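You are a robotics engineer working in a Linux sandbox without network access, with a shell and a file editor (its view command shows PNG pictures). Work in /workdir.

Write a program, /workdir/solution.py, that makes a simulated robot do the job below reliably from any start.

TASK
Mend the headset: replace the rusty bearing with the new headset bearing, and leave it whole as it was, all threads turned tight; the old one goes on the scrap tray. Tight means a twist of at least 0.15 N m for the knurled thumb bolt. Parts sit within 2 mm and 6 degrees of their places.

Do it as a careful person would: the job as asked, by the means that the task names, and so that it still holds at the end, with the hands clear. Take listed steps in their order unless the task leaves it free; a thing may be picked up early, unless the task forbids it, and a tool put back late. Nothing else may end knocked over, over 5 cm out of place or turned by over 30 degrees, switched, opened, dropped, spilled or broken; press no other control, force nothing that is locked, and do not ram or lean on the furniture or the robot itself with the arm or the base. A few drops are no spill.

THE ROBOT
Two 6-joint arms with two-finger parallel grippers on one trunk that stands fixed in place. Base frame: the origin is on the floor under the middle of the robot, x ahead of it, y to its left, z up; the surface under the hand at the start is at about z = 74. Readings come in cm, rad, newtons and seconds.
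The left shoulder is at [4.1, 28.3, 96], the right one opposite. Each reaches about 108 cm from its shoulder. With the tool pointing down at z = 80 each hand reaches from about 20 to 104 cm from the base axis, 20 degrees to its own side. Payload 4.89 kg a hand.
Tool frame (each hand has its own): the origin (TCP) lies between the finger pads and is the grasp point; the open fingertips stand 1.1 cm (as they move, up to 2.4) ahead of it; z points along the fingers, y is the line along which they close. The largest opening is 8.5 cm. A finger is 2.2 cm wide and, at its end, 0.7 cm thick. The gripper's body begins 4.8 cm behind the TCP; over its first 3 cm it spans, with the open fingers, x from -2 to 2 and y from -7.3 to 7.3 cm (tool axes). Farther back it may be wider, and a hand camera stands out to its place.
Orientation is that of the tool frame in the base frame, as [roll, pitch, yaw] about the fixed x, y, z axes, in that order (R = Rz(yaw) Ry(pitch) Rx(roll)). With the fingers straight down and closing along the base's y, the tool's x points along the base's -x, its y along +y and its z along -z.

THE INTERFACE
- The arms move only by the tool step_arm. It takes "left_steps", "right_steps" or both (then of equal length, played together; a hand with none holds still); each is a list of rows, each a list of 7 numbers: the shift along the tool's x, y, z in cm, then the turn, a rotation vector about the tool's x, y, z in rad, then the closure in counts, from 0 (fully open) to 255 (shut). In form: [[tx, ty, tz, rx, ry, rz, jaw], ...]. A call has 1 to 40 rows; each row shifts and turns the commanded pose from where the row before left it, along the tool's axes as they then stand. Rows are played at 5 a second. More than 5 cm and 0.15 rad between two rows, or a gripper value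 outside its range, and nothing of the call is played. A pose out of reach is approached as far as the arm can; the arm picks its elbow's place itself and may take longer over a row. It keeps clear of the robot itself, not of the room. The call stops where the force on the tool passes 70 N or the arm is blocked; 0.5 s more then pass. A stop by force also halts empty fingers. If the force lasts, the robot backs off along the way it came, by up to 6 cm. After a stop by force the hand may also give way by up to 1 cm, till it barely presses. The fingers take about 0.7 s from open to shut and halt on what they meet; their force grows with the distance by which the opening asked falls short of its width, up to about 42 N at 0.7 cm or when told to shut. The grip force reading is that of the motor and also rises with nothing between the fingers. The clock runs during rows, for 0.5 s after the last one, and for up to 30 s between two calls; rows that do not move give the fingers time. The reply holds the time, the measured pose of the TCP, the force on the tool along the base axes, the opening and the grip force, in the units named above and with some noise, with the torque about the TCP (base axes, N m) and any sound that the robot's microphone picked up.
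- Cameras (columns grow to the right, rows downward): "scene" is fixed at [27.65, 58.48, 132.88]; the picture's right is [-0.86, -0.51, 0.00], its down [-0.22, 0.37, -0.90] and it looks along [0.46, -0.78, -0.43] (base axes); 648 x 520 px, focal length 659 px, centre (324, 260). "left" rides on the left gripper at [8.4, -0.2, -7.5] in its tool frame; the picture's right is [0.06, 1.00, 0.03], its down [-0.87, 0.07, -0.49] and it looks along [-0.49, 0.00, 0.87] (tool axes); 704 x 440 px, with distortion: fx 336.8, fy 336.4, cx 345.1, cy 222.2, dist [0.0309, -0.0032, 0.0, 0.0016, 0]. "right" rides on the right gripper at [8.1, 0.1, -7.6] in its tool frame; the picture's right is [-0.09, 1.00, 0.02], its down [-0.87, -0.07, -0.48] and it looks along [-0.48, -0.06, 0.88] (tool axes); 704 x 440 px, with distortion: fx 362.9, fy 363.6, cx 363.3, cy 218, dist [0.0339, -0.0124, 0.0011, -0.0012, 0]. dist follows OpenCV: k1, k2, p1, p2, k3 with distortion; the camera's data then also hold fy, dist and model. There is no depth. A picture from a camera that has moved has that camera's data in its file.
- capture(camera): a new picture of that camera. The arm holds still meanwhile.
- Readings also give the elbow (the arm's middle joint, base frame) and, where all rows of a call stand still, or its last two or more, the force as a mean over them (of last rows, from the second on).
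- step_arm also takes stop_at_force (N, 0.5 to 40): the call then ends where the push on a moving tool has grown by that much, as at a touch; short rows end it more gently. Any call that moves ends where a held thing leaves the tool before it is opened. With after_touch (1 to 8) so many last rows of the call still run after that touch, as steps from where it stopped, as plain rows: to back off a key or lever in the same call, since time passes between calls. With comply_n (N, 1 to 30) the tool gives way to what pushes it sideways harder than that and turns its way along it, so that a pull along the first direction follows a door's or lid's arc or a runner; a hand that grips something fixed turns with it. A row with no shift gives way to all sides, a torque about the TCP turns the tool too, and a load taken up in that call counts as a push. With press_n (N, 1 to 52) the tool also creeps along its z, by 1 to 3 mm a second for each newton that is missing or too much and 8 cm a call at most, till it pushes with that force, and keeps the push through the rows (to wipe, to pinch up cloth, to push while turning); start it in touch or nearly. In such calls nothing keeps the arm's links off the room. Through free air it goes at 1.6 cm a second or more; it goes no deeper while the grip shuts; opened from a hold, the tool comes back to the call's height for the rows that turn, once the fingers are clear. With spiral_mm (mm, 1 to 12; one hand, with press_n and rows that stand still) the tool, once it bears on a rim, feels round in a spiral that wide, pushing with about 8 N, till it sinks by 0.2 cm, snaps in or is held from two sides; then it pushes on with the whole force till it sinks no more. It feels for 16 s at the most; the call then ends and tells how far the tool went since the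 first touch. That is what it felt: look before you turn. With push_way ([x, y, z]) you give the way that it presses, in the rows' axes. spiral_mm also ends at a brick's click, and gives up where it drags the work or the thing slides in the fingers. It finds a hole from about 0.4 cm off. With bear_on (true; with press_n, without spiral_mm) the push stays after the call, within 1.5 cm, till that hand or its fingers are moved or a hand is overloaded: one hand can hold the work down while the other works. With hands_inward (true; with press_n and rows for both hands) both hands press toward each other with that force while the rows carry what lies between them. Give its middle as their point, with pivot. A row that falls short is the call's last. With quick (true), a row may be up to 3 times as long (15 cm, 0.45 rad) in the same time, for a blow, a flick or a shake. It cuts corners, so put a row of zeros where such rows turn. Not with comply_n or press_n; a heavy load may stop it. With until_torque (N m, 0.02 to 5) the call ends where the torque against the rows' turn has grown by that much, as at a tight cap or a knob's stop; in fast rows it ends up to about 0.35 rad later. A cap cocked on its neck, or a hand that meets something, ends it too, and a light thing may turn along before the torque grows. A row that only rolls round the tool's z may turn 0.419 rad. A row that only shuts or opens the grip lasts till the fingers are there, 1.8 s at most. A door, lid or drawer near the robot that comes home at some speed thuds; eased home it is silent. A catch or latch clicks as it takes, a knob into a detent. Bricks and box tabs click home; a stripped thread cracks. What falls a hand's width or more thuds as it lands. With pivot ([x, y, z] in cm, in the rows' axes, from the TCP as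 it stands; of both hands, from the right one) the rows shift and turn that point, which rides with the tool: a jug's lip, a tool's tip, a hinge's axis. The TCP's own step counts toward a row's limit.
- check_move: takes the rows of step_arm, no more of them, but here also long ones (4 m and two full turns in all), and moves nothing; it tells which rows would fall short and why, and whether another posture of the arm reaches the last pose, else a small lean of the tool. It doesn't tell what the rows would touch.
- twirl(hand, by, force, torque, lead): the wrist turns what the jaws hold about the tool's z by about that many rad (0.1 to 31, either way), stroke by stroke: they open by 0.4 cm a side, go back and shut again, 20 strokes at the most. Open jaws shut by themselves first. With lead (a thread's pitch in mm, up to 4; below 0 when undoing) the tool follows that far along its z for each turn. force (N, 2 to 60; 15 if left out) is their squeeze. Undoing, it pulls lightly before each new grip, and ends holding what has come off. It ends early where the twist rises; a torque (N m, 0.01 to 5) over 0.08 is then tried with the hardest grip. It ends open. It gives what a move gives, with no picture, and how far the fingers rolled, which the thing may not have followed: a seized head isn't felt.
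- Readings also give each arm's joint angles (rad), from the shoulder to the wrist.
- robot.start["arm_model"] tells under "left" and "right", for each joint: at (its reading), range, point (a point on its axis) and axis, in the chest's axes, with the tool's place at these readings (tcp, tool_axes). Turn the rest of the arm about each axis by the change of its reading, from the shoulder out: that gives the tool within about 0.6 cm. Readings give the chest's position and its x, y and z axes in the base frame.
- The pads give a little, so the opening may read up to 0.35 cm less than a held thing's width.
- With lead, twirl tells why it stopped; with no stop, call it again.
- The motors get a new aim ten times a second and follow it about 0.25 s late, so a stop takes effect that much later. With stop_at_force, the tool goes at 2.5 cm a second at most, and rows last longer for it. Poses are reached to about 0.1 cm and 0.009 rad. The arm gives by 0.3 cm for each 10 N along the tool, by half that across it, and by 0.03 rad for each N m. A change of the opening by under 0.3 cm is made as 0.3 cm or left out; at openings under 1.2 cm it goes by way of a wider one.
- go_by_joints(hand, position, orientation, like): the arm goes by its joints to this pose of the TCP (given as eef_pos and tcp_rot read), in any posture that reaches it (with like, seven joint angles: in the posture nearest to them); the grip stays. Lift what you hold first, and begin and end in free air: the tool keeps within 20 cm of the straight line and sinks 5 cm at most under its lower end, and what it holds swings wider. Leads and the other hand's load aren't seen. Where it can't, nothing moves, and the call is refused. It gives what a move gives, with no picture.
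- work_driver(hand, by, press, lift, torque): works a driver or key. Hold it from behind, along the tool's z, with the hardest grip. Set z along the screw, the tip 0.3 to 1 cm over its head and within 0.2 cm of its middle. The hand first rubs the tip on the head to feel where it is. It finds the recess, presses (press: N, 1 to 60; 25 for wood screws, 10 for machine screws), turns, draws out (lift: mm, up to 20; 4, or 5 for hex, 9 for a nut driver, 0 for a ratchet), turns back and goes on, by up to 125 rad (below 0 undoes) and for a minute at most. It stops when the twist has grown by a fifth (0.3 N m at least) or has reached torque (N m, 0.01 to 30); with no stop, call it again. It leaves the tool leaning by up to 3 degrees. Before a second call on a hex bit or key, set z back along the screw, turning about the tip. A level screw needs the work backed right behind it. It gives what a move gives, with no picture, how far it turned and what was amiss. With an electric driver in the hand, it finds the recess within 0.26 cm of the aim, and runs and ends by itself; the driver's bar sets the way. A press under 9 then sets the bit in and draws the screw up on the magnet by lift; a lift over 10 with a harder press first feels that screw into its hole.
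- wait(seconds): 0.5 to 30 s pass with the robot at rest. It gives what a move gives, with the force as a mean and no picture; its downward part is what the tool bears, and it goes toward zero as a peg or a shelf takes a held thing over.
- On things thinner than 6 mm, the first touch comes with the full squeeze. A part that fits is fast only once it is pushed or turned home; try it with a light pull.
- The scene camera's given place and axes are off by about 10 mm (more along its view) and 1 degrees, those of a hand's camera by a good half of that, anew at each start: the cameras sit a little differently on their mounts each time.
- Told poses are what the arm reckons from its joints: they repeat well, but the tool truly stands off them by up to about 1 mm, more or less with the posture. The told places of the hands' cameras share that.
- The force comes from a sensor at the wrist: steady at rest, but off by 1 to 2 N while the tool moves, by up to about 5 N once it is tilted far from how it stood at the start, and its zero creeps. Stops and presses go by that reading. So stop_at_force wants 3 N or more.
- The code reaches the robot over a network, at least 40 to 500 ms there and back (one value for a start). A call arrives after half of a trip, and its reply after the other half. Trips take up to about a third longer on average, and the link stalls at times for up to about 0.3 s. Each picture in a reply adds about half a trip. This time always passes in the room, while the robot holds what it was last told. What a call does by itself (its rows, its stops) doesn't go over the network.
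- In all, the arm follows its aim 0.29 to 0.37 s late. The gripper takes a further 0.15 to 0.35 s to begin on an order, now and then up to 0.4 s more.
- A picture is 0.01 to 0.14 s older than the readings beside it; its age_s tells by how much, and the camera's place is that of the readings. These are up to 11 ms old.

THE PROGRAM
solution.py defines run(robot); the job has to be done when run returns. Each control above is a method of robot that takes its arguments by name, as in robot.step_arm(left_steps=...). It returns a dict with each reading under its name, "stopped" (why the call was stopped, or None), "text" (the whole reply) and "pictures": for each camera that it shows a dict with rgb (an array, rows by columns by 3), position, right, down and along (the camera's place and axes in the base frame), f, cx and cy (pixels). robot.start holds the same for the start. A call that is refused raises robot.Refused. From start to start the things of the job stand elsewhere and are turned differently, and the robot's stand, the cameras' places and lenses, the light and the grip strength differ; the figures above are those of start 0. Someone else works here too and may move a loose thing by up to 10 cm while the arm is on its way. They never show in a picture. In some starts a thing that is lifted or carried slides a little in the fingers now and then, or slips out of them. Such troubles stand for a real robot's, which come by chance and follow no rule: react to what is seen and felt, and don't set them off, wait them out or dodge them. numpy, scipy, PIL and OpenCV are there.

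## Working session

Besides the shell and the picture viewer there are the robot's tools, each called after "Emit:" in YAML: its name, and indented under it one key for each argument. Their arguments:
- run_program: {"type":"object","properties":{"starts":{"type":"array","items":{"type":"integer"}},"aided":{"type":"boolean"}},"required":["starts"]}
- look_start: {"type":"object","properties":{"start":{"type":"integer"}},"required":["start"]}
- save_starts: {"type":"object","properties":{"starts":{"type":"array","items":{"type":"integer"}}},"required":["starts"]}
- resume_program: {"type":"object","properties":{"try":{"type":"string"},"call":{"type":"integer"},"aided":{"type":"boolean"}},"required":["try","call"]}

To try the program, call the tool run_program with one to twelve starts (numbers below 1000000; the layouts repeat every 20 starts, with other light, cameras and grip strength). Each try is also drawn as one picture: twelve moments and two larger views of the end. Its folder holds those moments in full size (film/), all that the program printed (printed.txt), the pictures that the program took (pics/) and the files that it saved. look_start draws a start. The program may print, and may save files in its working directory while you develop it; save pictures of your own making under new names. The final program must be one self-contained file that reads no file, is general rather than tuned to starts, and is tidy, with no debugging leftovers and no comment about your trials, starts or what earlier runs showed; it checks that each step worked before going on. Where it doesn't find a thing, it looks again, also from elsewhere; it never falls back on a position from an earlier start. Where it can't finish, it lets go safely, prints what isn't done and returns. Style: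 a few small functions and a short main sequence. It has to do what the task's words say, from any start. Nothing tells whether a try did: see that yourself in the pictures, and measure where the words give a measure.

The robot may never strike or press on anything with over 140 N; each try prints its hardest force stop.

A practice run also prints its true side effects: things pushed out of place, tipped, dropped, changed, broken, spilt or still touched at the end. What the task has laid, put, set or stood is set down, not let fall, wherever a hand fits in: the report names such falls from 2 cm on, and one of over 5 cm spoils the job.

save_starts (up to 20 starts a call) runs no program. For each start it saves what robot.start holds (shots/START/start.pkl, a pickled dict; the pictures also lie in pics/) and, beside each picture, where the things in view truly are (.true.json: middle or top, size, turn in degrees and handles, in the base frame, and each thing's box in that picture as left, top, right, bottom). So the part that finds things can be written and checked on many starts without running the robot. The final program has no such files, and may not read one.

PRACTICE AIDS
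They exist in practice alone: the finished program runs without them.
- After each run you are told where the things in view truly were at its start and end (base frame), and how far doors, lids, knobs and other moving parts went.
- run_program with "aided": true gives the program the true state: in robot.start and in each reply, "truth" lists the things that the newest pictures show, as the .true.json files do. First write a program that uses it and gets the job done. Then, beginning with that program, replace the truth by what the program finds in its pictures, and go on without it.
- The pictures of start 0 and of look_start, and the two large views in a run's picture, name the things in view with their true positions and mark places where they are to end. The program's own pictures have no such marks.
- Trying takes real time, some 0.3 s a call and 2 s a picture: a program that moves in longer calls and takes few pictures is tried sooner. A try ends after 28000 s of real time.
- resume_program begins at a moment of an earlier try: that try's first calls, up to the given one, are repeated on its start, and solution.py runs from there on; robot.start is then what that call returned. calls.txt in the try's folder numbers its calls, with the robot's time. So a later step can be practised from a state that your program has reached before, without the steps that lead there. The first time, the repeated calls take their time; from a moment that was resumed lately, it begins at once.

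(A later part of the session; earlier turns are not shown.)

```bash
cd /workdir; cat dev/p0_head.py dev/p1_shapes.py dev/p2_vision.py
```

```text
"""Mend the headset: strip the fork, swap the rusty bearing for the new one and build it up again.

The right hand takes the stack off and puts it back; the left hand, leaning so that the steerer
passes its palm, changes the bearing. Lengths are in cm and angles in degrees. The pose of a thing
is [x, y, z, yaw] of the middle of its foot; one that has tipped over has its tilt as a fifth number.
"""
from contextlib import suppress
from dataclasses import dataclass
from itertools import chain, product

import cv2
import numpy as np
from scipy.ndimage import map_coordinates
from scipy.optimize import least_squares
from scipy.spatial import ConvexHull
from scipy.spatial.transform import Rotation


# ---------------------------------------------------------------- what the things look like

def red(rgb):
    return (rgb[..., 0] - rgb[..., 1]) / (rgb.sum(-1) + 30)


def teal(rgb):
    return -red(rgb)


def blue(rgb):
    return (rgb[..., 2] - rgb[..., 0]) / (rgb.sum(-1) + 30)


def gold(rgb):
    return -blue(rgb)


def pale(rgb):
    return np.log(rgb[..., 1] + 25) / 3


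def dark(rgb):
    return -np.log(rgb.max(-1) + 25) / 3


def rust(rgb):
    return -abs(red(rgb) - 0.24)


def grey(rgb):
    return -2 * abs(blue(rgb))


def lathe(*profile):
    """Points of a round solid about the z axis, from (radius, height) pairs."""
    a = np.linspace(0, 2 * np.pi, 48, endpoint=False)
    return np.vstack([np.c_[r * np.cos(a), r * np.sin(a), np.full(48, z)] for r, z in profile])


def pipe(radius, start, end):
    way = np.subtract(end, start)
    turn = Rotation.align_vectors([way], [[0, 0, 1]])[0]
    return turn.apply(lathe((radius, 0), (radius, np.linalg.norm(way)))) + start


def box(xs, ys, zs):
    return np.array([[x, y, z] for x in xs for y in ys for z in zs], float)


def fingertip(gap):
    """How far the fingertips stand ahead of the TCP at this opening."""
    return np.interp(gap, [0, 1.5, 2.5, 3.5, 4.7, 5.85, 7.2, 8.5], [2.43, 2.46, 2.41, 2.33, 2.18, 1.96, 1.6, 1.11])


def finger_solids(gap):
    """The pads and links of both fingers in the tool's axes, with a little to spare."""
    y, z = gap / 2 - 0.1, fingertip(gap) + 0.15
    pad = np.vstack([box((-1.25, 1.25), (y, y + 1), [z]), box((-1.25, 1.25), (y, y + 1.8), [z - 4])])
    links = np.vstack([box((-1.6, 1.6), (y, y + 3), [z - 3.6]), box((-2, 2), (y, 7.5), [-5])])
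    return [solid * [1, side, 1] for solid in (pad, links) for side in (-1, 1)]


HAND_BALLS = np.array([[0, -3.3, 0.4, 1.3], [0, 3.3, 0.4, 1.3], [0, -4.6, -3.6, 2.4], [0, 4.6, -3.6, 2.4],
                       [0, 0, -7.5, 4.2], [0, 0, -14, 4.5], [0, 0, -21, 5], [9.3, 0, -8.4, 3.6]])  # x, y, z, radius


@dataclass(eq=False)
class Shape:
    """A thing as the camera sees it: convex solids of one tint, with the rims of a hole through them."""
    name: str
    tint: object
    solids: list
    rims: tuple = ()
    period: int = 0  # the turn after which it looks the same; 0 for round things
    screens: tuple = ()  # solids of other things that hide a part of it

    @property
    def height(self):
        return max(solid[:, 2].max() for solid in self.solids)


def bore(radius, *heights):
    return tuple(lathe((radius, z)) for z in heights)


BOARD = Shape('board', pale, [box((-22, 22), (-15.5, 15.5), [0])], period=180)
PLATE = Shape('fork stand', blue, [box((-7, 7), (-7, 7), (0.3, 1.28))], period=90)
HOLDER = Shape('bolt holder', dark, [lathe((0.37, 0))])
TRAY = Shape('scrap tray', red, [box((-5.4, 5.4), (-4.4, 4.4), (0.3, 2.6))], period=180)
BEARING = Shape('new bearing', blue, [lathe((1.9, 0.7))], bore(1.65, 0.7))
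RUSTY = Shape('rusty bearing', rust, [lathe((2.05, 0), (2.05, 0.7))], bore(1.48, 0.05, 0.65))
SCRAPPED = Shape('rusty bearing on the tray', teal, RUSTY.solids, RUSTY.rims)
BOLT = Shape('thumb bolt', blue, [lathe((1.2, 4))])
LYING_BOLT = Shape('thumb bolt', grey, [lathe((1.15, 2.8), (1.25, 2.9), (1.25, 3.9), (1.15, 4)),
                                        lathe((0.27, 0.05), (0.28, 3))], period=360)
UPENDED_BOLT = Shape('thumb bolt', grey, [lathe((1.23, 2.8)), lathe((0.29, 0), (0.3, 2.8))])
CAP = Shape('top cap', red, [lathe((1.72, 0.63), (1.72, 1.07))])
BOLTED_CAP = Shape('top cap', red, CAP.solids, screens=(lathe((1.4, 1.7), (1.4, 2.8)),))
SPACER = Shape('spacer', gold, [lathe((1.8, 0), (1.8, 1.2))], bore(1.48, 0.05, 1.15))
COVER = Shape('bearing cover', dark, [lathe((2.35, 0), (2.35, 0.35), (1.85, 0.9))], bore(1.48, 0.05, 0.9))
UPENDED_COVER = Shape('bearing cover', dark, [lathe((2.35, 0), (2.35, 0.05))], COVER.rims)
STEM = Shape('stem', dark, [lathe((1.93, 0), (1.93, 4)), pipe(1.95, [5, -2, 2], [5, 2, 2]),
                            box((1.6, 4), (-1.25, 1.25), (0.6, 3.4)), box((-2.7, -1.6), (-0.9, 0.9), (0.4, 3.6))],
             bore(1.48, 0.05, 3.95), 360)
TUBE = Shape('head tube', teal, [lathe((2.4, 0), (2.4, 9)), pipe(1.27, [0, 0, 7.2], [-5.6, 0, 7.2]),
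                                 pipe(1.55, [-1, 0, 3.6], [-5.1, 0, 2.1])], period=360)
# How a part may lie after a fall: its looks, the height of its foot and the play in that, and its tilt.
FALLEN = [(LYING_BOLT, 0.28, 0.5, 71), (LYING_BOLT, 1.25, 0.5, 90),
          (UPENDED_BOLT, 4, 0.5, 180), (CAP, 1.07, 0.5, 180), (UPENDED_COVER, 0.9, 0.5, 180),
          *((ring, 0.7, 1.3, 22) for ring in (BEARING, RUSTY, CAP, SPACER, COVER))]
GROUND = [box((-22, 22), (-15.5, 15.5), (-2, 0)), box((-90, 90), (-90, 90), (-5, -1.35))]  # board and table
FORK = [lathe((2.5, 1.3), (2.3, 4.6)), lathe((1.5, 4.6), (1.5, 19.6))]


@dataclass(eq=False)
class Part:
    """A thing as the hand takes it."""
    shape: Shape
    width: float  # between the fingers
    hold: float  # height of the fingertips over its foot
    seat: float  # height of its foot over the board when it is on the fork
    ledges: tuple  # heights over its seat at which it can catch on the way down
    rest: tuple  # where it waits, in the board's axes
    rest_ledges: tuple = ()
    lean: float = 0  # of the hand that holds it
    firm: bool = True  # whether it stays straight in the grip when it is pressed on a ledge
    slack: float = 0.15  # how far over its seat it may be let go


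TABLE, BOLT_TOP, CLEAR = -1.2, 21.95, 22.5  # heights over the board
LEAN = 39  # of a hand whose palm has to pass the steerer
THUMB_BOLT = Part(BOLT, 2.52, 2.6, 18.5, (1.85,), (16, 8, 0.6), (2.4,), firm=False, slack=0.5)
TOP_CAP = Part(CAP, 3.47, 0.68, 19.25, (0.35,), (17.5, -1, 0))
BAR_STEM = Part(STEM, 3.89, 1.2, 15.85, (3.75,), (2, -12, 0))
SPACER_RING = Part(SPACER, 3.6, 0.15, 14.65, (4.95,), (-6.5, -12, 0))
BEARING_COVER = Part(COVER, 4.68, 0.07, 13.75, (5.85,), (-14, -11.5, 0), firm=False)
HEAD_TUBE = Part(TUBE, 4.8, 8.05, 4.75, (14.85, 6.5, 0.6), (17.5, -10.5, 0), slack=0.48)
OLD_BEARING = Part(RUSTY, 4.08, 0.1, 4.65, (14.95,), (-17.5, 10, 0), lean=LEAN)
NEW_BEARING = Part(BEARING, 4.08, 0.1, 4.65, (14.95,), (-17.5, 10, 0), lean=LEAN)
STACK = [TOP_CAP, BAR_STEM, SPACER_RING, BEARING_COVER, HEAD_TUBE]


# ---------------------------------------------------------------- seeing

def spin(yaw, tilt=0):
    return Rotation.from_euler('ZY', [yaw, tilt], degrees=True).as_matrix()


def placed(points, pose):
    return np.asarray(points) @ spin(*pose[3:]).T + pose[:3]


def upended(pose):
    return len(pose) > 4 and pose[4] == 180


def aslant(pose):
    return len(pose) > 4 and not upended(pose)


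class View:
    """A picture with its camera, whose told place is corrected by fix (a shift and a turn)."""

    def __init__(self, picture, fix):
        self.picture = picture
        axes = np.array([picture['right'], picture['down'], picture['along']]).T
        self.place = picture['position'] + axes @ fix[:3]
        self.axes = axes @ Rotation.from_rotvec(fix[3:], degrees=True).as_matrix()

    def project(self, points):
        p = self.picture
        q = (points - self.place) @ self.axes
        x, y = np.moveaxis(np.clip(q[..., :2] / np.maximum(q[..., 2:], 0.1), -1.5, 1.5), -1, 0)
        k1, k2, p1, p2, k3 = p.get('dist', np.zeros(5))
        r = x * x + y * y
        radial = 1 + r * (k1 + r * (k2 + r * k3))
        u = x * radial + 2 * p1 * x * y + p2 * (r + 2 * x * x)
        v = y * radial + 2 * p2 * x * y + p1 * (r + 2 * y * y)
        return np.stack([u * p['f'] + p['cx'], v * p.get('fy', p['f']) + p['cy']], -1)

    def shows(self, pixels):
        """Which pixels lie in the picture and off the solids that are known to be in the way."""
        clear = np.ones(self.picture['rgb'].shape[:2], np.uint8)
        for solid in self.picture['hidden']:
            cv2.fillConvexPoly(clear, cv2.convexHull(self.project(solid).astype(np.int32)), 0)
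        return map_coordinates(clear, [pixels[..., 1], pixels[..., 0]], order=0) > 0

    def colours(self, pixels):
        at = [pixels[..., 1], pixels[..., 0]]
        return np.stack([map_coordinates(self.picture['rgb'][..., c], at, float, 1, 'nearest')
                         for c in range(3)], -1)

    def cast(self, points, z):
        """Where the lines of sight through the points meet the level z."""
        rays = points - self.place
        return self.place[:2] + rays[:, :2] * (z - self.place[2]) / rays[:, 2:]


def scan(view, shape, guess, reach, cell):
    """The few poses, up to reach from the guess, where the shape's tint stands out best from its surroundings."""
    z, period = placed([0, 0, shape.height / 2], guess)[2], 360 if aslant(guess) else shape.period
    half = int((max(np.linalg.norm(s, axis=1).max() for s in shape.solids) * 1.3 + 1) / cell)
    steps = np.arange(-half - int(reach / cell), half + int(reach / cell) + 1) * cell
    x, y = np.meshgrid(guess[0] + steps, guess[1] + steps)
    pixels = view.project(np.dstack([x, y, np.full_like(x, z)]))
    shown = view.shows(pixels).astype(float)
    tint = shape.tint(view.colours(pixels)) * shown

    def mask(points, yaw):
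        flat = (view.cast(placed(points, np.r_[guess[:3], yaw, guess[4:]]), z) - guess[:2]) / cell + half
        corners = cv2.convexHull(np.round(flat * 8).astype(np.int32))
        return cv2.fillConvexPoly(np.zeros((2 * half + 1,) * 2, np.uint8), corners, 1, shift=3)

    def mean(values, area):
        total, share = (cv2.filter2D(a, -1, area / area.sum())[half:-half, half:-half] for a in (values, shown))
        return np.where(share > 0.5, total / np.maximum(share, 0.5), np.nan)

    scores, band = [], cv2.getStructuringElement(cv2.MORPH_ELLIPSE, (9, 9))
    yaws = guess[3] + np.arange(-period / 2, period / 2 + 1, 12 if aslant(guess) else 5)
    for yaw in yaws:
        body = np.max([mask(solid, yaw) for solid in shape.solids], 0)
        if shape.rims:
            body = body * (1 - np.min([mask(rim, yaw) for rim in shape.rims], 0))
        inner, outer = body - cv2.erode(body, band), cv2.dilate(body, band) - body
        around = mean(tint, outer)
        unevenness = np.sqrt(abs(mean(tint ** 2, outer) - around ** 2))
        scores.append(np.nan_to_num(mean(tint, inner) - around - 0.7 * unevenness, nan=-1))
    scores, x, y = np.array(scores), x[half:-half, half:-half], y[half:-half, half:-half]
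    for _ in range(1 + int(reach / 6)):
        turn, row, col = np.unravel_index(scores.argmax(), scores.shape)
        scores[:, np.hypot(x - x[row, col], y - y[row, col]) < 3] = -1
        yield np.r_[x[row, col], y[row, col], guess[2], yaws[turn], guess[4:]]


def outline(view, shape, pose):
    """Points of the shape that form its outline in the picture, and the outward normals there."""
    solids, rims, screens = ([ConvexHull(view.project(placed(body, pose)), qhull_options='QJ') for body in bodies]
                             for bodies in (shape.solids, shape.rims, shape.screens))
    points, normals = [], []
    for body, hull in zip([*shape.solids, *shape.rims], solids + rims):
        for (a, b), line in zip(hull.simplices, hull.equations):
            count = int(min(np.linalg.norm(hull.points[a] - hull.points[b]) / 6, 30)) + 1
            points += [body[a] + (body[b] - body[a]) * (k + 0.5) / count for k in range(count)]
            normals += [-line[:2] if hull in rims else line[:2]] * count
    points, normals = np.array(points), np.array(normals)
    beyond = view.project(placed(points, pose)) + 2.5 * normals

    def within(hulls):
        return sum((beyond @ hull.equations[:, :2].T + hull.equations[:, 2]).max(1) < 0 for hull in hulls)

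    free = (within(solids) == 0) | (within(rims) == max(len(rims), 1))
    keep = free & (within(screens) == 0) & view.shows(beyond)
    return points[keep], normals[keep]


def edges(view, shape, pose, reach):
    """Match the outline with the places, up to reach pixels across it, where the shape's tint falls off."""
    points, normals = outline(view, shape, pose)
    pixels = view.project(placed(points, pose))
    steps = np.arange(-reach - 2, reach + 2.1, 0.25)
    rgb = view.colours(pixels[:, None] + normals[:, None] * steps[:, None])
    fall = shape.tint(rgb[:, :-16]) - shape.tint(rgb[:, 16:])
    slope = np.linalg.norm(rgb[:, 4:-12] - rgb[:, 12:-4], axis=-1)
    steps = steps[8:-8]
    best = (fall * np.sqrt(slope) * (1 - 0.4 * (steps / reach) ** 2)).argmax(1)
    weight = (abs(steps - steps[best, None]) <= 1.5) * slope ** 4 + 1e-9
    shift = weight @ steps / weight.sum(1)
    clear = fall[np.arange(len(best)), best] > 0.035
    return points[clear], normals[clear], (pixels + normals * shift[:, None])[clear], len(points)


def misfit(view, match, pose):
    points, normals, pixels, _ = match
    return ((view.project(placed(points, pose)) - pixels) * normals).sum(1)


def refine(view, shape, pose):
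    """Fit the pose to the picture; also gives the share of the outline that then agrees with it."""
    free = np.eye(len(pose))[[0, 1, 3] if shape.period else [0, 1, 2, 3, 4] if aslant(pose) else [0, 1]]
    most = free @ [3, 3, 0.2, 30, 6][:len(pose)]
    for reach in (10, 6, 3, 3):
        match = edges(view, shape, pose, reach)
        step = least_squares(lambda d: np.r_[misfit(view, match, pose + d @ free), 0.02 * d],
                             0 * most, bounds=(-most, most), loss='cauchy', f_scale=reach / 4).x
        pose = pose + step @ free
    return pose, (abs(misfit(view, match, pose)) < 1.5).sum() / max(match[3], 30)


def fit(view, shape, guesses, reach, cell, possible=lambda pose: True):
    """The possible pose near one of the guesses that agrees best with the picture, and its share."""
    fits = [refine(view, shape, pose) for guess in guesses for pose in scan(view, shape, guess, reach, cell)]
    return max(((pose, share * possible(pose)) for pose, share in fits), key=lambda found: found[1])


def calibrate(pictures, stand, height_known):
    """Fit the camera's mounting error and the pose of the fork stand to views of the whole headset.

    Also gives the share of the outlines that then agrees with the pictures.
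    """
    plate, cap = (PLATE, np.zeros(4)), (BOLTED_CAP, np.array([0, 0, 19.25, 0]))
    state = np.r_[np.zeros(6), stand]
    for reach, marks in [(24, [plate]), (10, [plate]), *((r, [plate, cap]) for r in (16, 8, 4, 3))]:
        matches = [[(edges(View(p, state[:6]), shape, state[6:] + up, reach), up) for shape, up in marks]
                   for p in pictures]

        def errors(s):
            views = [View(p, s[:6]) for p in pictures]
            return np.concatenate([misfit(v, m, s[6:] + up) for v, ms in zip(views, matches) for m, up in ms])

        free = np.delete(np.eye(10), [8] if height_known else [], 0)
        state = state + least_squares(lambda d: np.r_[errors(state + d @ free), (state + d @ free)[:6]],
                                      np.zeros(len(free)), loss='cauchy', f_scale=reach / 4).x @ free
    return state[:6], state[6:], (abs(errors(state)) < 1.5).sum() / sum(m[3] for ms in matches for m, _ in ms)
```

```bash
cd /workdir; cat dev/p3_hand.py; cat dev/p9_log.py; cat dev/build.sh
```

```text
# ---------------------------------------------------------------- moving

class Trouble(Exception):
    """A step did not work."""


def need(condition, complaint):
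    if not condition:
        raise Trouble(complaint)


UP = np.array([0.0, 0.0, 1.0])


def unit(vector):
    return vector / np.linalg.norm(vector)


def apart(one, other):
    return np.linalg.norm(one[:2] - other[:2])


def turn_between(axes, other_axes):
    return Rotation.from_matrix(axes.T @ other_axes).as_rotvec()


def tool_axes(heading, lean=0.0):
    """Fingers down and leaning toward the heading, with the camera behind them."""
    return spin(heading, -lean) @ np.diag([-1.0, 1, -1])


class Hand:
    """One arm, with what it knows of the bench."""

    def __init__(self, robot, side, home, places):
        self.robot, self.side, self.home = robot, side, np.array(home)
        self.places, self.other = places, None  # the pose of each part, and the other hand that shares them
        self.stand = self.board = None  # their poses as this arm reckons them
        self.fix, self.balance = np.zeros(6), np.ones(3)  # corrections of the camera's place and colours
        self.heading = self.jaw = 0.0
        self.load = self.foot = self.load_axes = None  # the held part, its foot in the tool's axes, how to carry it
        self.note(robot.start)

    def note(self, reply):
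        """Read the measured pose (place, axes); the commanded one (aim, aim_axes) is taken to be the same."""
        self.reply = reply
        self.aim = self.place = np.array(reply[self.side + '_eef_pos'])
        self.aim_axes = self.axes = Rotation.from_euler('xyz', reply[self.side + '_tcp_rot']).as_matrix()
        self.gap = reply[self.side + '_finger_gap']

    def step(self, rows, **options):
        rows = [[*map(float, row), float(self.jaw)] for row in rows]
        self.note(self.robot.step_arm(**{self.side + '_steps': rows}, **options))
        if self.load and (self.gap < self.load.width - 0.3 or 'left the tool' in str(self.reply['stopped'])):
            part, foot = self.load, self.place + self.axes @ self.foot
            self.miss(part, foot, part.seat if apart(foot, self.stand) < 1 else 0, 'slipped out of the hand')

    def miss(self, part, place, height, complaint):
        """Open the fingers, and note where to seek a part that is not between them."""
        self.places[part] = np.r_[place[:2], self.stand[2] + height, self.stand[3]]
        self.set_gap(part.width + 1.4)
        raise Trouble(f'the {part.shape.name} {complaint}')

    def move(self, place, axes=None, speed=18.0, rest=0, **stop):
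        """Go there in a straight line at speed cm/s; false if the hand was stopped or fell short."""
        start, start_axes = self.aim, self.aim_axes
        axes = start_axes if axes is None else axes
        way, turn = place - start, turn_between(start_axes, axes)
        count = int(max(np.linalg.norm(way) * 5 / speed, np.linalg.norm(turn) / 0.14)) + 1
        rows = [[*Rotation.from_rotvec(-turn * i / count).apply(way @ start_axes) / count, *turn / count]
                for i in range(count)] + [[0] * 6] * rest
        for first in range(0, len(rows), 40):
            self.step(rows[first:first + 40], **stop)
            if self.reply['stopped']:
                place = start + way * ((self.place - start) @ way) / max(way @ way, 1e-9)
                break
        if np.linalg.norm(place - self.place) > 0.7 or np.abs(axes - self.axes).max() > 0.04:
            return False
        # Half of what the hand misses is put down to the aim, so that later moves make up for it.
        self.aim, self.aim_axes = (place + self.place) / 2, Rotation.from_matrix([axes, self.axes]).mean().as_matrix()
        return not self.reply['stopped']

    def to_height(self, z, speed=8.0, **stop):
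        return self.move(np.r_[self.aim[:2], z], speed=speed, **stop)

    def feel(self, z):
        """Sink slowly toward z; true if the hand or its load touched something."""
        return not self.to_height(z, 0.45, stop_at_force=4)

    def ease(self, place, axes=None):
        """Come down on a place gently, the last part in short steps for the sake of precision."""
        return all(self.move(place + height * UP, axes, 2.5, stop_at_force=6) for height in (0.4, 0.2, 0))

    def press(self, force, rows, **options):
        self.step([[0] * 6] * rows, press_n=force, push_way=(-UP @ self.aim_axes).tolist(), **options)

    def bulk(self, place, axes):
        """The middles and radii of balls that fill the hand and the wrist's joints at this pose."""
        wrist, outward = place - 24.2 * axes[:, 2], np.sign(self.home[1])
        across = unit(np.cross(UP, wrist - [5, 28.3 * outward, 0]))
        back = unit(np.cross(across, axes[:, 2]))
        joints = wrist + np.array([6 * back, 13 * back, 10 * back + 12 * outward * across])
        return np.vstack([HAND_BALLS[:, :3] @ axes.T + place, joints]), np.r_[HAND_BALLS[:, 3], 5, 5, 5.5]

    def reaches(self, place, axes):
        above = np.r_[place[:2], self.stand[2] + CLEAR + 3]
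        rows = np.array([[*(above - self.place) @ self.axes, *turn_between(self.axes, axes), self.jaw],
                         [*(place - above) @ axes, 0, 0, 0, self.jaw]])
        return 'fall short' not in self.robot.check_move(**{self.side + '_steps': rows.tolist()})['text']

    def travel(self, place, axes, **stop):
        """Rise clear of the headset, cross over and come down on the place."""
        hang = -(axes @ self.foot)[2] if self.load else 3
        level = max(self.stand[2] + CLEAR + hang, min(self.aim[2], place[2]))
        need(self.aim[2] > level - 0.2 or self.to_height(level), f'the {self.side} hand cannot rise')
        wrist = self.reply[self.side + '_joint angles'][-1]
        if abs(wrist + turn_between(self.axes, axes)[2]) > 2.9:  # the wrist has to go the other way round
            self.move(self.aim, self.aim_axes @ spin(-np.degrees(wrist)))
        across = self.move(np.r_[place[:2], max(level, place[2])], axes, rest=1)
        return across and (place[2] >= level or self.move(place, axes, rest=1, **stop))

    def withdraw(self):
        need(self.travel(self.home, tool_axes(0)), f'the {self.side} hand cannot get out of the way')

    def set_gap(self, gap):
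        self.load, self.jaw = None, np.interp(gap, [0, 2.52, 3.53, 4.73, 5.85, 8.5], [255, 180, 150, 115, 80, 0])
        self.move(self.aim, rest=2)

    def hold(self, part, foot, load_axes):
        """Shut the fingers on the part, whose foot is at this place."""
        self.set_gap(0)
        LOG('hold', part.shape.name, (foot - self.place) @ self.axes, self.gap)
        if not -0.3 < self.gap - part.width < 0.08:
            self.miss(part, foot, 0, 'was not gripped')
        self.load, self.foot, self.load_axes = part, (foot - self.place) @ self.axes * [1, 0, 1], load_axes

    def let_go(self, width):
        self.set_gap(width + 1)
        self.to_height(self.aim[2] + 3)

    def look(self, hidden=()):
        picture = self.robot.capture(camera=self.side)['pictures'][self.side]
        fingers = [solid @ self.axes.T + self.place for solid in finger_solids(self.gap)]
        return View({**picture, 'rgb': picture['rgb'] * self.balance, 'hidden': [*fingers, *hidden]}, self.fix)

    def look_from(self, place, axes, hidden=()):
        self.move(np.array(place, float), axes, rest=2)
        return self.look(hidden)




import pickle as _pickle
_events, _lines, _count = [], [], [0]
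def LOG(*a):
    np.set_printoptions(precision=2, suppress=True, linewidth=200)
    _lines.append(f'{_count[0]} ' + ' '.join(f'{x:.2f}' if isinstance(x, float) else str(x) for x in a))
class _Logged:
    def __init__(s, robot): s._r = robot; s.start = robot.start; s.Refused = robot.Refused
    def __getattr__(s, name):
        def call(**kw):
            r = getattr(s._r, name)(**kw); _count[0] += 1
            _events.append((_count[0], name, kw, {k: v for k, v in r.items() if k != 'pictures'}, {c: {k: v for k, v in p.items() if k != 'rgb'} for c, p in r.get('pictures', {}).items()}))
            return r
        return call
_run = run
def run(robot):
    try:
        _run(_Logged(robot))
    finally:
        _pickle.dump(_events, open('events.pkl', 'wb')); open('log.txt', 'w').write('\n'.join(_lines) + '\n')
_TRUE = {'top cap': 'top cap', 'stem': 'handlebar stem', 'spacer': 'headset spacer', 'bearing cover': 'bearing cover', 'head tube': 'head tube', 'new bearing': 'headset bearing', 'rusty bearing': 'rusty', 'thumb bolt': 'knurled'}
def TRUTH(hand, part):
    return ' '.join(f"T{t.get('centre')} y{t.get('yaw'):.0f} t{t.get('tilt')}".replace(', ', ',') for t in hand.reply.get('truth', []) if t['name'].startswith(_TRUE[part.shape.name]))
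def TRUE(hand, shape):
    ts = _events[-1][3].get('truth', [])
    return ' '.join(f"T{t.get('centre')} y{t.get('yaw'):.0f} t{t.get('tilt')}".replace(', ', ',') for t in ts if t['name'].startswith(_TRUE.get(shape.name, shape.name)))
_need = need
def need(condition, complaint):
    if not condition: LOG('NEED', complaint)
    _need(condition, complaint)
def ANGLES(axes, hand):
    return np.round([np.degrees(np.arctan2(-axes[0, 1], axes[1, 1])) - hand.heading, np.degrees(np.arcsin(-axes[2, 0]))])
cd /workdir; cat dev/p0_head.py dev/p1_shapes.py dev/p2_vision.py dev/p3_hand.py dev/p4_job.py > solution.py
if [ "$1" = final ]; then sed -i '/^ *LOG(/d' solution.py; else cat dev/p9_log.py >> solution.py; fi
if [ "$1" = drop ]; then cat dev/p8_drop.py >> solution.py; fi
python3 -c "import solution"; rm -rf __pycache__; date
```

```bash
cd /workdir; cat dev/p4_job.py
```

```text
# ---------------------------------------------------------------- finding things

def feel_top(hand, top, gap, reach):
    """By how much a thing stands higher than top, as felt with the fingertips at this opening."""
    place = top + fingertip(gap) * UP
    hand.set_gap(gap)
    need(hand.move(place + reach * UP, speed=2.5, stop_at_force=6) and hand.feel(place[2] - reach),
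         'the top of the headset is not where it was expected')
    return hand.place[2] - place[2]


def survey(hand, stand, aside, lean, headings):
    """Calibrate the hand's camera on the headset and fix the stand's pose; gives a wide view of the bench."""
    views = [hand.look_from(stand[:3] + [*aside, 39], tool_axes(0, lean))]
    views += [hand.look_from(stand[:3] + (BOLT_TOP + 9) * UP, tool_axes(heading)) for heading in headings]
    pictures = [view.picture for view in views]
    stand = np.r_[calibrate(pictures, stand, False)[1][:2], stand[2:]]
    stand[2] += feel_top(hand, stand[:3] + BOLT_TOP * UP, 0, 2.2)
    hand.let_go(4.8)
    hand.fix, stand, share = calibrate(pictures, stand, True)
    need(share > 0.5, 'the pictures of the headset do not agree')
    views = [View(picture, hand.fix) for picture in pictures]
    hand.stand = max((stand + [0, 0, 0, turn] for turn in (0, 90, -90, -180)), key=lambda pose: sum(
        len(edges(view, part.shape, pose + [0, 0, part.seat, 0], 2)[0])
        for view in views for part in (BAR_STEM, HEAD_TUBE)))
    steel = views[0].colours(views[0].project(placed(lathe((0.7, BOLT_TOP)), stand))).mean(0)
    hand.balance = hand.balance * steel.mean() / steel
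    LOG('balance', hand.balance)
    LOG('survey', hand.fix, hand.stand, share)
    return views[0]


def find_headset(hand):
    """Find the fork stand and its board, looking from several places if need be."""
    for x, y in [(52, -14), (42, -28), (58, 0), (42, -4), (60, -34)]:
        view = hand.look_from([x, y, 116], tool_axes(0))
        stand, share = fit(view, PLATE, [np.array([x + 8, y, 75.2, -90])], 25, 0.3)
        with suppress(Trouble):
            need(share > 0.3, 'the fork stand is not in view')
            view = survey(hand, stand, (-4, (y + 14) / 3 - 4), -12, (0, 150, 75))
            hand.board, share = fit(view, BOARD, [np.r_[hand.stand[:3], -90]], 8, 0.5)
            LOG('board', hand.board, share)
            if share > 0.4:
                return
    raise Trouble('the headset and its board were not found')


def seat_of(hand, part):
    return hand.stand + [0, 0, part.seat, 0]


def rest_of(hand, part):
    return np.r_[placed(part.rest, hand.board), hand.stand[3]]


def on_fork(hand, pose):
    return pose[2] > hand.stand[2] + 4 and apart(pose, hand.stand) < 1.5


def others(hand, shape):
    """The solids of the fork and of all parts but this one, each filled down to its foot."""
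    return [placed(solid, hand.stand) for solid in FORK] + [
        placed(np.vstack([solid, solid * [1, 1, 0]]), pose)
        for part, pose in hand.places.items() if part.shape is not shape for solid in part.shape.solids]


def roomy(hand, shape, stances):
    """The first stance, led by the tool's place and axes, that is in reach and keeps the hand off other things."""
    solids = [*others(hand, shape), placed(PLATE.solids[0], hand.stand), *(placed(s, hand.board) for s in GROUND)]
    hulls = [ConvexHull(solid).equations for solid in solids]
    for place, axes, *more in stances:
        balls, radii = hand.bulk(place, axes)
        room = min(((balls @ faces[:, :3].T + faces[:, 3]).max(1) - radii).min() for faces in hulls)
        if room > 0 and axes[2, 2] < -0.6 and hand.reaches(place, axes):
            return place, axes, *more
    raise Trouble(f'there is no room for the hand at the {shape.name}')


TURNS = sorted(range(-165, 166, 15), key=abs)


def altitude(hand, pose):
    """The height of a pose over the plate, the board or the table, whichever is under it."""
    for shape, base in ((PLATE, hand.stand), (BOARD, hand.board)):
        if (abs((pose[:3] - base[:3]) @ spin(base[3])) < shape.solids[0].max(0))[:2].all():
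            return pose[2] - hand.stand[2] - shape.height
    return pose[2] - hand.stand[2] - TABLE


def recognise(hand, shape, guess, reach, enough):
    """Poses that fit a new picture, the likeliest first: as guessed, or anyhow on the table, board or plate."""
    view, cell = hand.look(others(hand, shape)), 0.1 + reach / 500
    fits = [(*fit(view, shape, [guess], reach, cell), 0)]
    for look, lift, play, *tilt in [(shape, 0, 0.5), *FALLEN]:
        if look.name == shape.name and fits[0][1] < 0.88:
            guesses = [np.r_[guess[:2], hand.stand[2] + z + lift, guess[3], tilt] for z in (TABLE, 0, PLATE.height)]
            pose, share = fit(view, look, guesses, reach + 2, cell, lambda p: abs(altitude(hand, p) - lift) < play)
            fits.append((pose, share, play / 5))  # the more play, the easier a fit by chance
    LOG('see', reach, shape.name, *(np.r_[pose, share] for pose, share, _ in fits), TRUE(hand, shape))
    return [pose for pose, share, _ in sorted(fits, key=lambda found: found[2] - found[1]) if share > enough]


def sightings(hand, shape, guess):
    """Poses at which the thing seems to be, as seen from one high place after another."""
    for aside in ([0, 0], [8, 6], [-9, 0], [0, -14], [0, 12]):
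        hand.travel(np.r_[(guess[:2] + 2 * hand.stand[:2]) / 3 + aside, hand.stand[2] + 29], tool_axes(hand.heading))
        yield from recognise(hand, shape, guess, 24, 0.5)


def locate(hand, shape, guess):
    """The pose of a thing as seen from close by, or None; if it is not at the guess, it is sought all around."""
    choices = [tool_axes(hand.heading + turn, lean) for lean, turn in product((0, 20, LEAN), TURNS)]
    for near in chain([guess], sightings(hand, shape, guess)):
        with suppress(Trouble):
            near = np.r_[near[:2], guess[2:]]
            tips = near[:3] + (shape.height + 4) * UP
            place, axes = roomy(hand, shape, [(tips - 2.1 * axes[:, 2], axes) for axes in choices])
            need(hand.travel(place + 0.5 * UP, axes, stop_at_force=8), 'the way down is not free')
            for pose in recognise(hand, shape, near, 2.5, 0.62):
                return pose
    return None


def find(hand, part):
    """Note where a part is that has left the fork; one that was lost near the steerer may have slid down it."""
    last = hand.places[part]
    if len(last) > 4:
        last = np.r_[last[:2], hand.stand[2:]]
    pose = None if on_fork(hand, last) else locate(hand, part.shape, last)
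    need(pose is not None or apart(last, hand.stand) < 3, f'the {part.shape.name} was not found')
    hand.places[part] = seat_of(hand, part) if pose is None else pose
    return hand.places[part]


def follow_stand(hand):
    """Take it into account if the stand has been nudged."""
    hand.travel(hand.stand[:3] + 27 * UP, tool_axes(hand.heading))
    pose, share = refine(hand.look(), PLATE, hand.stand)
    LOG('follow', pose - hand.stand, share)
    if share > 0.5 and apart(pose, hand.stand) > 0.12:
        hand.stand = pose


def twist_of(hand, part):
    """By how much a part on the fork is turned out of line, as seen from both its sides."""
    above = hand.stand[:3] + (BOLT_TOP + 9) * UP
    hand.travel(above, tool_axes(hand.heading))
    views = [hand.look_from(above, tool_axes(heading)) for heading in (150, 0)]
    fits = [max((refine(view, part.shape, seat_of(hand, part) + [0, 0, 0, turn]) for turn in range(-24, 25, 8)),
                key=lambda found: found[1]) for view in views]
    LOG('twist', part.shape.name, *(np.r_[pose - seat_of(hand, part), share] for pose, share in fits))
    need(min(share for _, share in fits) > 0.2, f'the {part.shape.name} is not seen on the fork')
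    return np.mean([pose[3] for pose, _ in fits]) - hand.stand[3]


# ---------------------------------------------------------------- handling the parts

def grips(hand, part, pose):
    """Ways to take the part, the usual one first: the tool's place and axes, and the axes to carry it level."""
    tips = placed([0, 0, part.shape.height - 0.07 if upended(pose) else part.hold], pose)
    keyed = part.shape.period > 0
    frame, turns = spin(hand.heading), TURNS
    if keyed or aslant(pose):
        frame, turns = spin(*pose[3:]) @ spin(180), (0, 180, -20, 20)
    for lean, turn in product((part.lean, 28, 0, LEAN, -LEAN), turns):
        axes = frame @ tool_axes(turn, lean)
        corner = [0.95 * np.sign(lean), 0, fingertip(part.width) + 0.12 * bool(lean)]
        yield tips - axes @ corner, axes, tool_axes(hand.heading + turn * keyed, lean)


def grip(hand, part, pose):
    """Bring the open fingers round the part and shut them."""
    ways = grips(hand, part, pose)
    place, axes, load_axes = next(ways) if on_fork(hand, pose) else roomy(hand, part.shape, ways)
    hand.set_gap(part.width + 1.4)
    if apart(place, hand.aim) > 2.5 or np.abs(axes - hand.axes).max() > 0.3:
        need(hand.travel(place + 5 * UP, axes), f'the {part.shape.name} is out of reach')
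    hand.ease(place, axes)
    LOG('grip', part.shape.name, ANGLES(axes, hand), hand.place - place)
    need(np.linalg.norm(hand.place - place) < 0.5, f'the fingers do not get round the {part.shape.name}')
    hand.hold(part, pose[:3] - upended(pose) * part.shape.height * UP, load_axes)


def pick_up(hand, part):
    """Find the part, grip it and lift it a little; gives the pose in which it lay."""
    pose = find(hand, part)
    grip(hand, part, pose)
    if not hand.to_height(hand.aim[2] + 1.5, 1.5, stop_at_force=22):
        hand.let_go(part.width)
        raise Trouble(f'the {part.shape.name} does not lift')
    return pose


SEARCH = [radius * np.array([np.cos(a), np.sin(a), 0]) for radius, count in ((0, 1), (0.11, 6), (0.22, 12), (0.33, 18))
          for a in np.arange(count) * 2 * np.pi / count]


def pass_ledge(hand, ledge, axes, depth):
    """Get the held part to this depth under the place of the hand at which it can catch.

    A part in a firm grip is rubbed round on the ledge; any other is lifted and tried a little aside.
    """
    part = hand.load
    for aside in SEARCH[:2] if part.firm else SEARCH:
        hand.ease(ledge + aside + 0.25 * UP, axes)
        before = np.inf
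        while before - hand.place[2] > 0.04 and ledge[2] - hand.place[2] < depth:
            before = hand.place[2]
            hand.feel(ledge[2] - depth - 0.3)
        LOG('ledge', part.shape.name, hand.place - ledge, TRUTH(hand, part))
        if part.firm and ledge[2] - hand.place[2] < depth:
            hand.press(10, 3, spiral_mm=4)
            LOG('spiral', part.shape.name, hand.place - ledge, TRUTH(hand, part))
        if ledge[2] - hand.place[2] >= depth:
            return
        need(ledge[2] - hand.place[2] < 0.3, f'the {part.shape.name} is cocked')
        hand.to_height(ledge[2] + 0.8, 3)
    raise Trouble(f'the {part.shape.name} does not go on')


def put(hand, target, ledges):
    """Carry the held part to the target, lower it past the ledges till it bears, and let go."""
    part, slack = hand.load, hand.load.slack if ledges else 0.6
    ways = [(target[:3] - axes @ hand.foot, axes) for axes in (spin(turn) @ hand.load_axes for turn in TURNS)]
    home, axes = ways[0] if on_fork(hand, target) or part.shape.period else roomy(hand, part.shape, ways)
    if apart(home, hand.place) > 1 or np.abs(axes - hand.axes).max() > 0.1:
        need(hand.travel(home + (max(ledges, default=2) + 1.5) * UP, axes), 'the place is out of reach')
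    for ledge in ledges:
        if hand.place[2] - home[2] > max(ledge - 0.7, slack):
            pass_ledge(hand, home + ledge * UP, axes, min(0.7, ledge - slack))
    for force in (0, 12, 18) if ledges else (0,):
        if force:
            hand.press(force, 8)
        if hand.place[2] > home[2] + 0.8:
            hand.to_height(home[2] + 0.5, 2.5, stop_at_force=8)
        need(hand.feel(home[2] - 1), f'nothing was felt under the {part.shape.name}')
        LOG('down', part.shape.name, force, hand.place - home, TRUTH(hand, part))
        if hand.place[2] < home[2] + slack:
            hand.places[part] = target
            return hand.let_go(part.width)
    raise Trouble(f'the {part.shape.name} does not go home')


def put_aside(hand):
    """Set down at its rest whatever the hand still holds."""
    if hand.load:
        put(hand, rest_of(hand, hand.load), hand.load.rest_ledges)


def hand_over(left, right):
    """Pass a part that the left hand holds by its underside to the right hand, which takes it by its top."""
    part, top, axes = left.load, np.array([51, 2, left.stand[2] + 37]), tool_axes(50, 90)
    offer = tool_axes(230, 90) @ spin(-90) @ tool_axes(left.heading).T @ left.load_axes
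    foot = top + part.shape.height * axes[:, 2]
    place = foot - (part.hold - 0.1 + fingertip(part.width)) * axes[:, 2]
    right.set_gap(part.width + 1.4)
    need(left.travel(top - offer @ left.foot, offer) and right.travel(place - 8 * axes[:, 2], axes)
         and right.move(place, axes, 2.5, 1, stop_at_force=8), 'the hands do not meet')
    right.hold(part, foot, tool_axes(right.heading))
    left.set_gap(part.width + 1.4)
    left.move(left.aim - 8 * offer[:, 2])


def turn_over(left, right):
    """Turn the part that the right hand holds upside down, by way of a spot that both hands reach."""
    part, spot = right.load, np.r_[placed([-17.5, -3, 0], right.board), 0]
    put(right, spot, ())
    right.withdraw()
    with suppress(Trouble):
        if upended(pick_up(left, part)):
            hand_over(left, right)
    if left.load:
        right.withdraw()
        put(left, spot, ())
    left.withdraw()


def take(hand, part):
    """Get the part into the hand, the right way up; false if it lay or is held in an unusual way."""
    pose = pick_up(hand, part)
    if upended(pose):
        turn_over(hand.other, hand)
    return len(pose) == 4 and np.allclose(hand.load_axes, tool_axes(hand.heading, part.lean))


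def shift(hand, part, target_of, ledges):
    """Bring the part to its target; after a mishap, find it again and begin with a fresh grip."""
    for attempt in range(7):
        try:
            if attempt:
                put_aside(hand)
                follow_stand(hand)
            need(hand.load or take(hand, part), f'the {part.shape.name} is not held straight')
            return put(hand, target_of(hand, part), ledges)
        except Trouble as trouble:
            complaint = str(trouble)
            LOG('TROUBLE', complaint, TRUTH(hand, part))
    raise Trouble(complaint)


def park(hand, part):
    shift(hand, part, rest_of, part.rest_ledges)


def mount(hand, part):
    shift(hand, part, seat_of, part.ledges)


def align(hand, part):
    """Turn a part on the fork till it is in line with the stand."""
    for _ in range(4):
        twist = twist_of(hand, part)
        if abs(twist) < 2.5:
            return
        grip(hand, part, seat_of(hand, part) + [0, 0, 0, twist])
        hand.move(hand.aim, hand.load_axes, rest=1)
        hand.let_go(part.width)
    raise Trouble(f'the {part.shape.name} does not stay in line')


# ---------------------------------------------------------------- the steps of the job

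def look_around(left, right):
    """Let each hand learn where the headset is, and note where its parts are."""
    left.move(left.home, tool_axes(0))
    find_headset(right)
    right.heading = right.stand[3] + 180
    right.places.update({part: seat_of(right, part) for part in (THUMB_BOLT, *STACK, OLD_BEARING)})
    guess = rest_of(right, THUMB_BOLT) + [0, 0, *THUMB_BOLT.rest_ledges, 0]
    hole = locate(right, HOLDER, guess)
    need(hole is not None and np.linalg.norm(hole - guess) < 2, 'the holder for the thumb bolt was not found')
    left.board = right.board = right.board + hole - guess
    right.withdraw()
    survey(left, right.stand, (6, 14), 0, (40, -110, -35))
    left.heading = -22
    left.withdraw()


def twirl_bolt(hand, by, **options):
    """Centre the fingers on the thumb bolt and twirl it; gives why that stopped, and how far it went in rad."""
    hand.set_gap(4)
    need(hand.ease(seat_of(hand, THUMB_BOLT)[:3] + (THUMB_BOLT.hold + fingertip(THUMB_BOLT.width)) * UP),
         'the fingers do not get round the thumb bolt')
    hand.note(hand.robot.twirl(hand=hand.side, by=by, force=30, lead=float(np.sign(by)), **options))
    LOG('twirl', hand.reply['stopped'], hand.reply['fingers rolled'], hand.reply['strokes'], TRUTH(hand, THUMB_BOLT))
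    return hand.reply['stopped'] or '', abs(hand.reply['fingers rolled'])


def unscrew(hand, thread=35.5):
    """Undo the thumb bolt, whose thread is this many rad long, and draw it out."""
    hand.travel(hand.stand[:3] + (BOLT_TOP + 4) * UP, tool_axes(hand.heading))
    seat = seat_of(hand, THUMB_BOLT)[:3]
    for _ in range(8):
        why, rolled = twirl_bolt(hand, -25)
        thread -= rolled
        if 'come off' in why or thread < 0:
            with suppress(Trouble):  # if the bolt is lost here, it is sought when it is to be parked
                hand.hold(THUMB_BOLT, seat + (0.5 if 'come off' in why else 0.05) * UP, tool_axes(hand.heading))
                if not hand.to_height(hand.aim[2] + 2.5, 1, stop_at_force=18):
                    continue
            return
    raise Trouble('the thumb bolt does not come off')


def tighten(hand):
    """Screw the thumb bolt in till it no longer turns, and feel that its head is as low as it was."""
    hand.travel(hand.stand[:3] + (BOLT_TOP + 4) * UP, tool_axes(hand.heading))
    for _ in range(9):
        why, rolled = twirl_bolt(hand, 25, torque=0.3)
        if 'torque' in why and rolled < 2:
            hand.let_go(THUMB_BOLT.width)
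            proud = feel_top(hand, hand.stand[:3] + BOLT_TOP * UP, 0, 0.9)
            LOG('top', proud)
            hand.to_height(hand.aim[2] + 1)
            if proud < 0.13:
                return
    raise Trouble('the thumb bolt is not tight')


def scrap_old_bearing(hand):
    """Carry the rusty bearing to the tray, till it is seen to lie there."""
    def tray_floors():
        return (tray + [0, 0, 0.4, 0] for tray in sightings(hand, TRAY, hand.stand + [30, 15, TABLE, 0]))

    for _ in range(7):
        floor = next(tray_floors(), None)
        need(floor is not None, 'the scrap tray was not found')
        with suppress(Trouble):
            if not hand.load:
                take(hand, OLD_BEARING)
            put(hand, floor, ())
        if not hand.load and any(apart(pose, floor) < 3.5 for floor in tray_floors()
                                 for pose in recognise(hand, SCRAPPED, floor, 3, 0.45)):
            return
    raise Trouble('the rusty bearing is not on the scrap tray')


def change_bearing(hand):
    guess = hand.stand + [19, 14, 0.8, 0]
    new = next(sightings(hand, BEARING, guess), None)
    need(new is not None, 'the new bearing was not found')
    hand.places[NEW_BEARING] = np.r_[new[:2], guess[2:]]
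    scrap_old_bearing(hand)
    mount(hand, NEW_BEARING)


def press_tube_home(hand):
    """The head tube is a push fit on the bearing: press on its top with the fingertips."""
    top = seat_of(hand, BEARING_COVER)[:3]
    for force in (30, 40, 50, 50, None):
        proud = feel_top(hand, top, 3.6, 0.9)
        LOG('tube top', proud, hand.gap, TRUTH(hand, HEAD_TUBE))
        if proud < 0.14:
            return hand.to_height(hand.aim[2] + 1)
        need(force, 'the head tube does not go home on the bearing')
        hand.press(force, 15)
        hand.to_height(hand.aim[2] + 1.2 + 0.06 * force, rest=2)  # the arm first springs back


def mend(left, right):
    look_around(left, right)
    unscrew(right)
    for part in (THUMB_BOLT, *STACK):
        park(right, part)
    right.withdraw()
    change_bearing(left)
    left.withdraw()
    mount(right, HEAD_TUBE)
    press_tube_home(right)
    mount(right, BEARING_COVER)
    mount(right, SPACER_RING)
    align(right, HEAD_TUBE)
    for part in (BAR_STEM, TOP_CAP, THUMB_BOLT):
        mount(right, part)
    align(right, BAR_STEM)
    tighten(right)
    for part in (BAR_STEM, HEAD_TUBE):
        need(abs(twist_of(right, part)) < 6, f'the {part.shape.name} turned as the bolt was tightened')


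def run(robot):
    places = {}
    left, right = Hand(robot, 'left', (42, 30, 112), places), Hand(robot, 'right', (42, -48, 112), places)
    left.other, right.other = right, left
    try:
        mend(left, right)
        print('The headset is mended.')
    except (Trouble, robot.Refused) as trouble:
        print(f'The headset is not mended: {trouble}.')
    for hand in (left, right):
        with suppress(Trouble, robot.Refused):
            put_aside(hand)
        with suppress(Trouble, robot.Refused):
            if hand.load:
                hand.to_height(hand.stand[2], stop_at_force=6)
            hand.set_gap(max(hand.gap, 6))
            if hand.stand is not None:
                hand.withdraw()
```

```bash
cd /workdir; grep -n "tray" runs/021_start135/log.txt | head -20 | cut -c1-260; echo; grep -n "rusty" runs/021_start132/log.txt | cut -c1-260 | head -30
```

```text
29:154 see 24 scrap tray [92.69 16.26 74.7  -8.74  0.81] [92.69 16.26 74.7  -8.74  0.81] 
33:173 see 24 scrap tray [92.67 16.26 74.7  -8.58  0.82] [92.67 16.26 74.7  -8.58  0.82] 
34:174 see 3 rusty bearing on the tray [90.65 18.79 75.1  -8.58  0.27] [96.25 17.7  74.7  -8.58  0.28] 
35:175 see 3 rusty bearing on the tray [92.24 18.62 75.1  -8.58  0.22] [96.59 17.69 74.7  -8.58  0.19] 
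36:177 see 24 scrap tray [92.74 16.29 74.7  -8.55  0.88] [92.74 16.29 74.7  -8.55  0.88] 
37:178 see 3 rusty bearing on the tray [95.48 13.86 75.1  -8.55  0.23] [95.72 13.85 74.7  -8.55  0.23] 
38:179 see 3 rusty bearing on the tray [95.55 13.91 75.1  -8.55  0.25] [95.7  13.84 74.7  -8.55  0.22] 
39:181 see 24 scrap tray [92.68 16.26 74.7  -8.91  0.82] [92.68 16.26 74.7  -8.91  0.82] 
40:182 see 3 rusty bearing on the tray [90.7  18.76 75.1  -8.91  0.38] [96.8  17.64 74.7  -8.91  0.26] 
41:183 see 3 rusty bearing on the tray [90.69 18.75 75.1  -8.91  0.38] [96.8  17.66 74.7  -8.91  0.26] 
42:185 see 24 scrap tray [92.69 16.23 74.7  -8.85  0.89] 
43:186 see 3 rusty bearing on the tray [89.73 15.42 75.1  -8.85  0.24] [96.28 17.67 74.7  -8.85  0.27] 
44:188 see 24 scrap tray [92.69 16.38 74.7  -8.3   0.88] [92.69 16.38 74.7  -8.3   0.88] 
45:189 see 3 rusty bearing on the tray [95.02 13.52 75.1  -8.3   0.36] [95.36 13.45 74.7  -8.3   0.36] 
46:190 see 3 rusty bearing on the tray [95.01 13.52 75.1  -8.3   0.34] [95.37 13.43 74.7  -8.3   0.33] 
47:192 see 24 scrap tray [92.66 16.25 74.7  -8.85  0.81] [92.66 16.25 74.7  -8.85  0.81] 
52:234 see 24 scrap tray [92.65 16.32 74.7  -8.9   0.81] [92.65 16.32 74.7  -8.9   0.81] 
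53:235 see 3 rusty bearing on the tray [90.14 14.19 75.1  -8.9   0.31] [96.16 17.79 74.7  -8.9   0.24] 
54:236 see 3 rusty bearing on the tray [93.03 18.52 75.1  -8.9   0.21] [96.17 17.76 74.7  -8.9   0.23] 
55:238 see 24 scrap tray [92.76 16.37 74.7  -8.64  0.88] [92.76 16.37 74.7  -8.64  0.88] 

30:160 grip rusty bearing [ 0. 39.] [-0.    0.03 -0.02]
31:161 hold rusty bearing [ 1.   -0.04  2.45] 4.08
32:168 down rusty bearing 0 [ 0.06 -0.07  0.05] 
34:174 see 3 rusty bearing on the tray [ 79.71  -4.13  73.82 -88.9    0.29] [ 77.71   1.42  73.42 -88.9    0.11] 
35:175 see 3 rusty bearing on the tray [ 79.2    1.3   73.82 -88.9    0.19] [ 79.5    1.19  73.42 -88.9    0.17] 
37:178 see 3 rusty bearing on the tray [ 75.79   1.4   73.82 -88.73   0.15] [ 75.96   1.25  73.42 -88.73   0.19] 
38:179 see 3 rusty bearing on the tray [ 75.81   1.28  73.82 -88.73   0.12] [ 75.88   1.21  73.42 -88.73   0.11] 
40:182 see 3 rusty bearing on the tray [ 79.68  -4.21  73.82 -89.82   0.27] [ 80.02  -4.25  73.42 -89.82   0.3 ] 
41:183 see 3 rusty bearing on the tray [ 79.59   1.83  73.82 -89.82   0.2 ] [ 80.09   2.31  73.42 -89.82   0.21] 
43:186 see 3 rusty bearing on the tray [ 76.21   0.32  73.82 -88.19   0.12] [ 79.56   1.4   73.42 -88.19   0.19] 
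44:187 see 3 rusty bearing on the tray [ 79.3    1.16  73.82 -88.19   0.2 ] [ 79.46   1.36  73.42 -88.19   0.18] 
46:190 see 3 rusty bearing on the tray [ 79.2    1.54  73.82 -87.61   0.26] [ 79.45   1.39  73.42 -87.61   0.25] 
47:191 see 3 rusty bearing on the tray [ 79.24   1.5   73.82 -87.61   0.24] [ 79.48   1.36  73.42 -87.61   0.24] 
49:197 see 2.50 rusty bearing [ 76.39  -1.19  73.82 -89.35   0.29] [ 79.57  -5.22  73.42 -89.35   0.16] [  78.51   -4.66   74.84 -104.08   21.8     0.29] 
50:200 see 24 rusty bearing [ 54.69 -24.83  73.82 -89.35   0.64] [ 54.37 -24.33  74.62 -89.35   0.56] [  54.58  -24.4    74.52 -101.71   -2.      1.  ] 
51:204 see 2.50 rusty bearing [ 54.16 -24.39  73.82 -89.35   0.06] [ 53.71 -24.31  74.62 -89.35   0.08] [ 54.52 -24.47  74.52 -72.79  24.16   0.56] 
52:209 see 2.50 rusty bearing [ 52.54 -25.29  73.82 -89.35   0.02] [ 53.87 -24.4   74.62 -89.35   0.09] [ 54.45 -24.36  74.52 -75.68  30.33   0.5 ] 
53:214 see 2.50 rusty bearing [ 57.12 -26.17  73.82 -89.35   0.03] [ 53.99 -24.44  74.62 -89.35   0.12] [  54.54  -24.39   74.52 -293.4    29.04    0.51] 
54:217 see 24 rusty bearing [ 63.61 -23.19  73.82 -89.35   0.16] [ 62.97 -22.73  74.62 -89.35   0.15] [ 54.55 -23.95  75.2  -23.52   1.37   0.93] 
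55:221 see 2.50 rusty bearing [ 56.66 -26.65  73.82 -89.35   0.02] [ 53.9  -24.11  74.62 -89.35   0.07] [  54.64  -24.32   74.52 -303.35   22.8     0.49] 
56:224 see 24 rusty bearing [ 77.33  -1.73  73.82 -89.35   0.74] [ 77.66  -1.73  73.42 -89.35   0.74] [76.06 -1.75 75.32 21.07  3.1   0.8 ] 
57:228 see 2.50 rusty bearing [ 76.52  -1.21  73.82 -89.35   0.29] [ 79.92   1.67  73.42 -89.35   0.29] [ 79.94   1.37  74.09 -18.59  17.51   0.3 ] 
58:233 see 2.50 rusty bearing [ 76.54  -1.24  73.82 -89.35   0.28] [ 79.81  -5.13  73.42 -89.35   0.21] [ 75.05   1.38  74.67 -61.26  20.21   0.27] 
59:238 see 2.50 rusty bearing [ 76.76  -1.61  73.82 -89.35   0.33] [ 79.53   1.36  73.42 -89.35   0.24] [76.04 -1.66 74.99 36.26 14.66  0.43] 
60:241 see 24 rusty bearing [ 77.4   -1.72  73.82 -89.35   0.73] [ 77.64  -1.56  73.42 -89.35   0.72] [ 54.55 -24.02  75.8    9.3    8.46   0.92] 
61:245 see 2.50 rusty bearing [ 76.49  -1.26  73.82 -89.35   0.25] [ 79.74  -5.09  73.42 -89.35   0.17] [ 79.98   1.46  73.72 -24.53  24.34   0.33] 
62:250 see 2.50 rusty bearing [ 56.54 -26.68  73.82 -89.35   0.  ] [ 54.   -24.49  74.62 -89.35   0.16] [  54.64  -24.33   74.52 -298.37   23.48    0.55] 
63:255 see 2.50 rusty bearing [ 76.55  -1.26  73.82 -89.35   0.32] [ 79.75  -5.2   73.42 -89.35   0.24] [80.03 -5.12 73.95 10.79 18.21  0.31] 
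64:258 see 24 rusty bearing [ 63.38 -23.34  73.82 -89.35   0.33] [ 63.17 -22.71  74.62 -89.35   0.28] [ 63.24 -22.29  74.52 -80.13  12.     0.46] 
65:258 NEED the rusty bearing was not found
```

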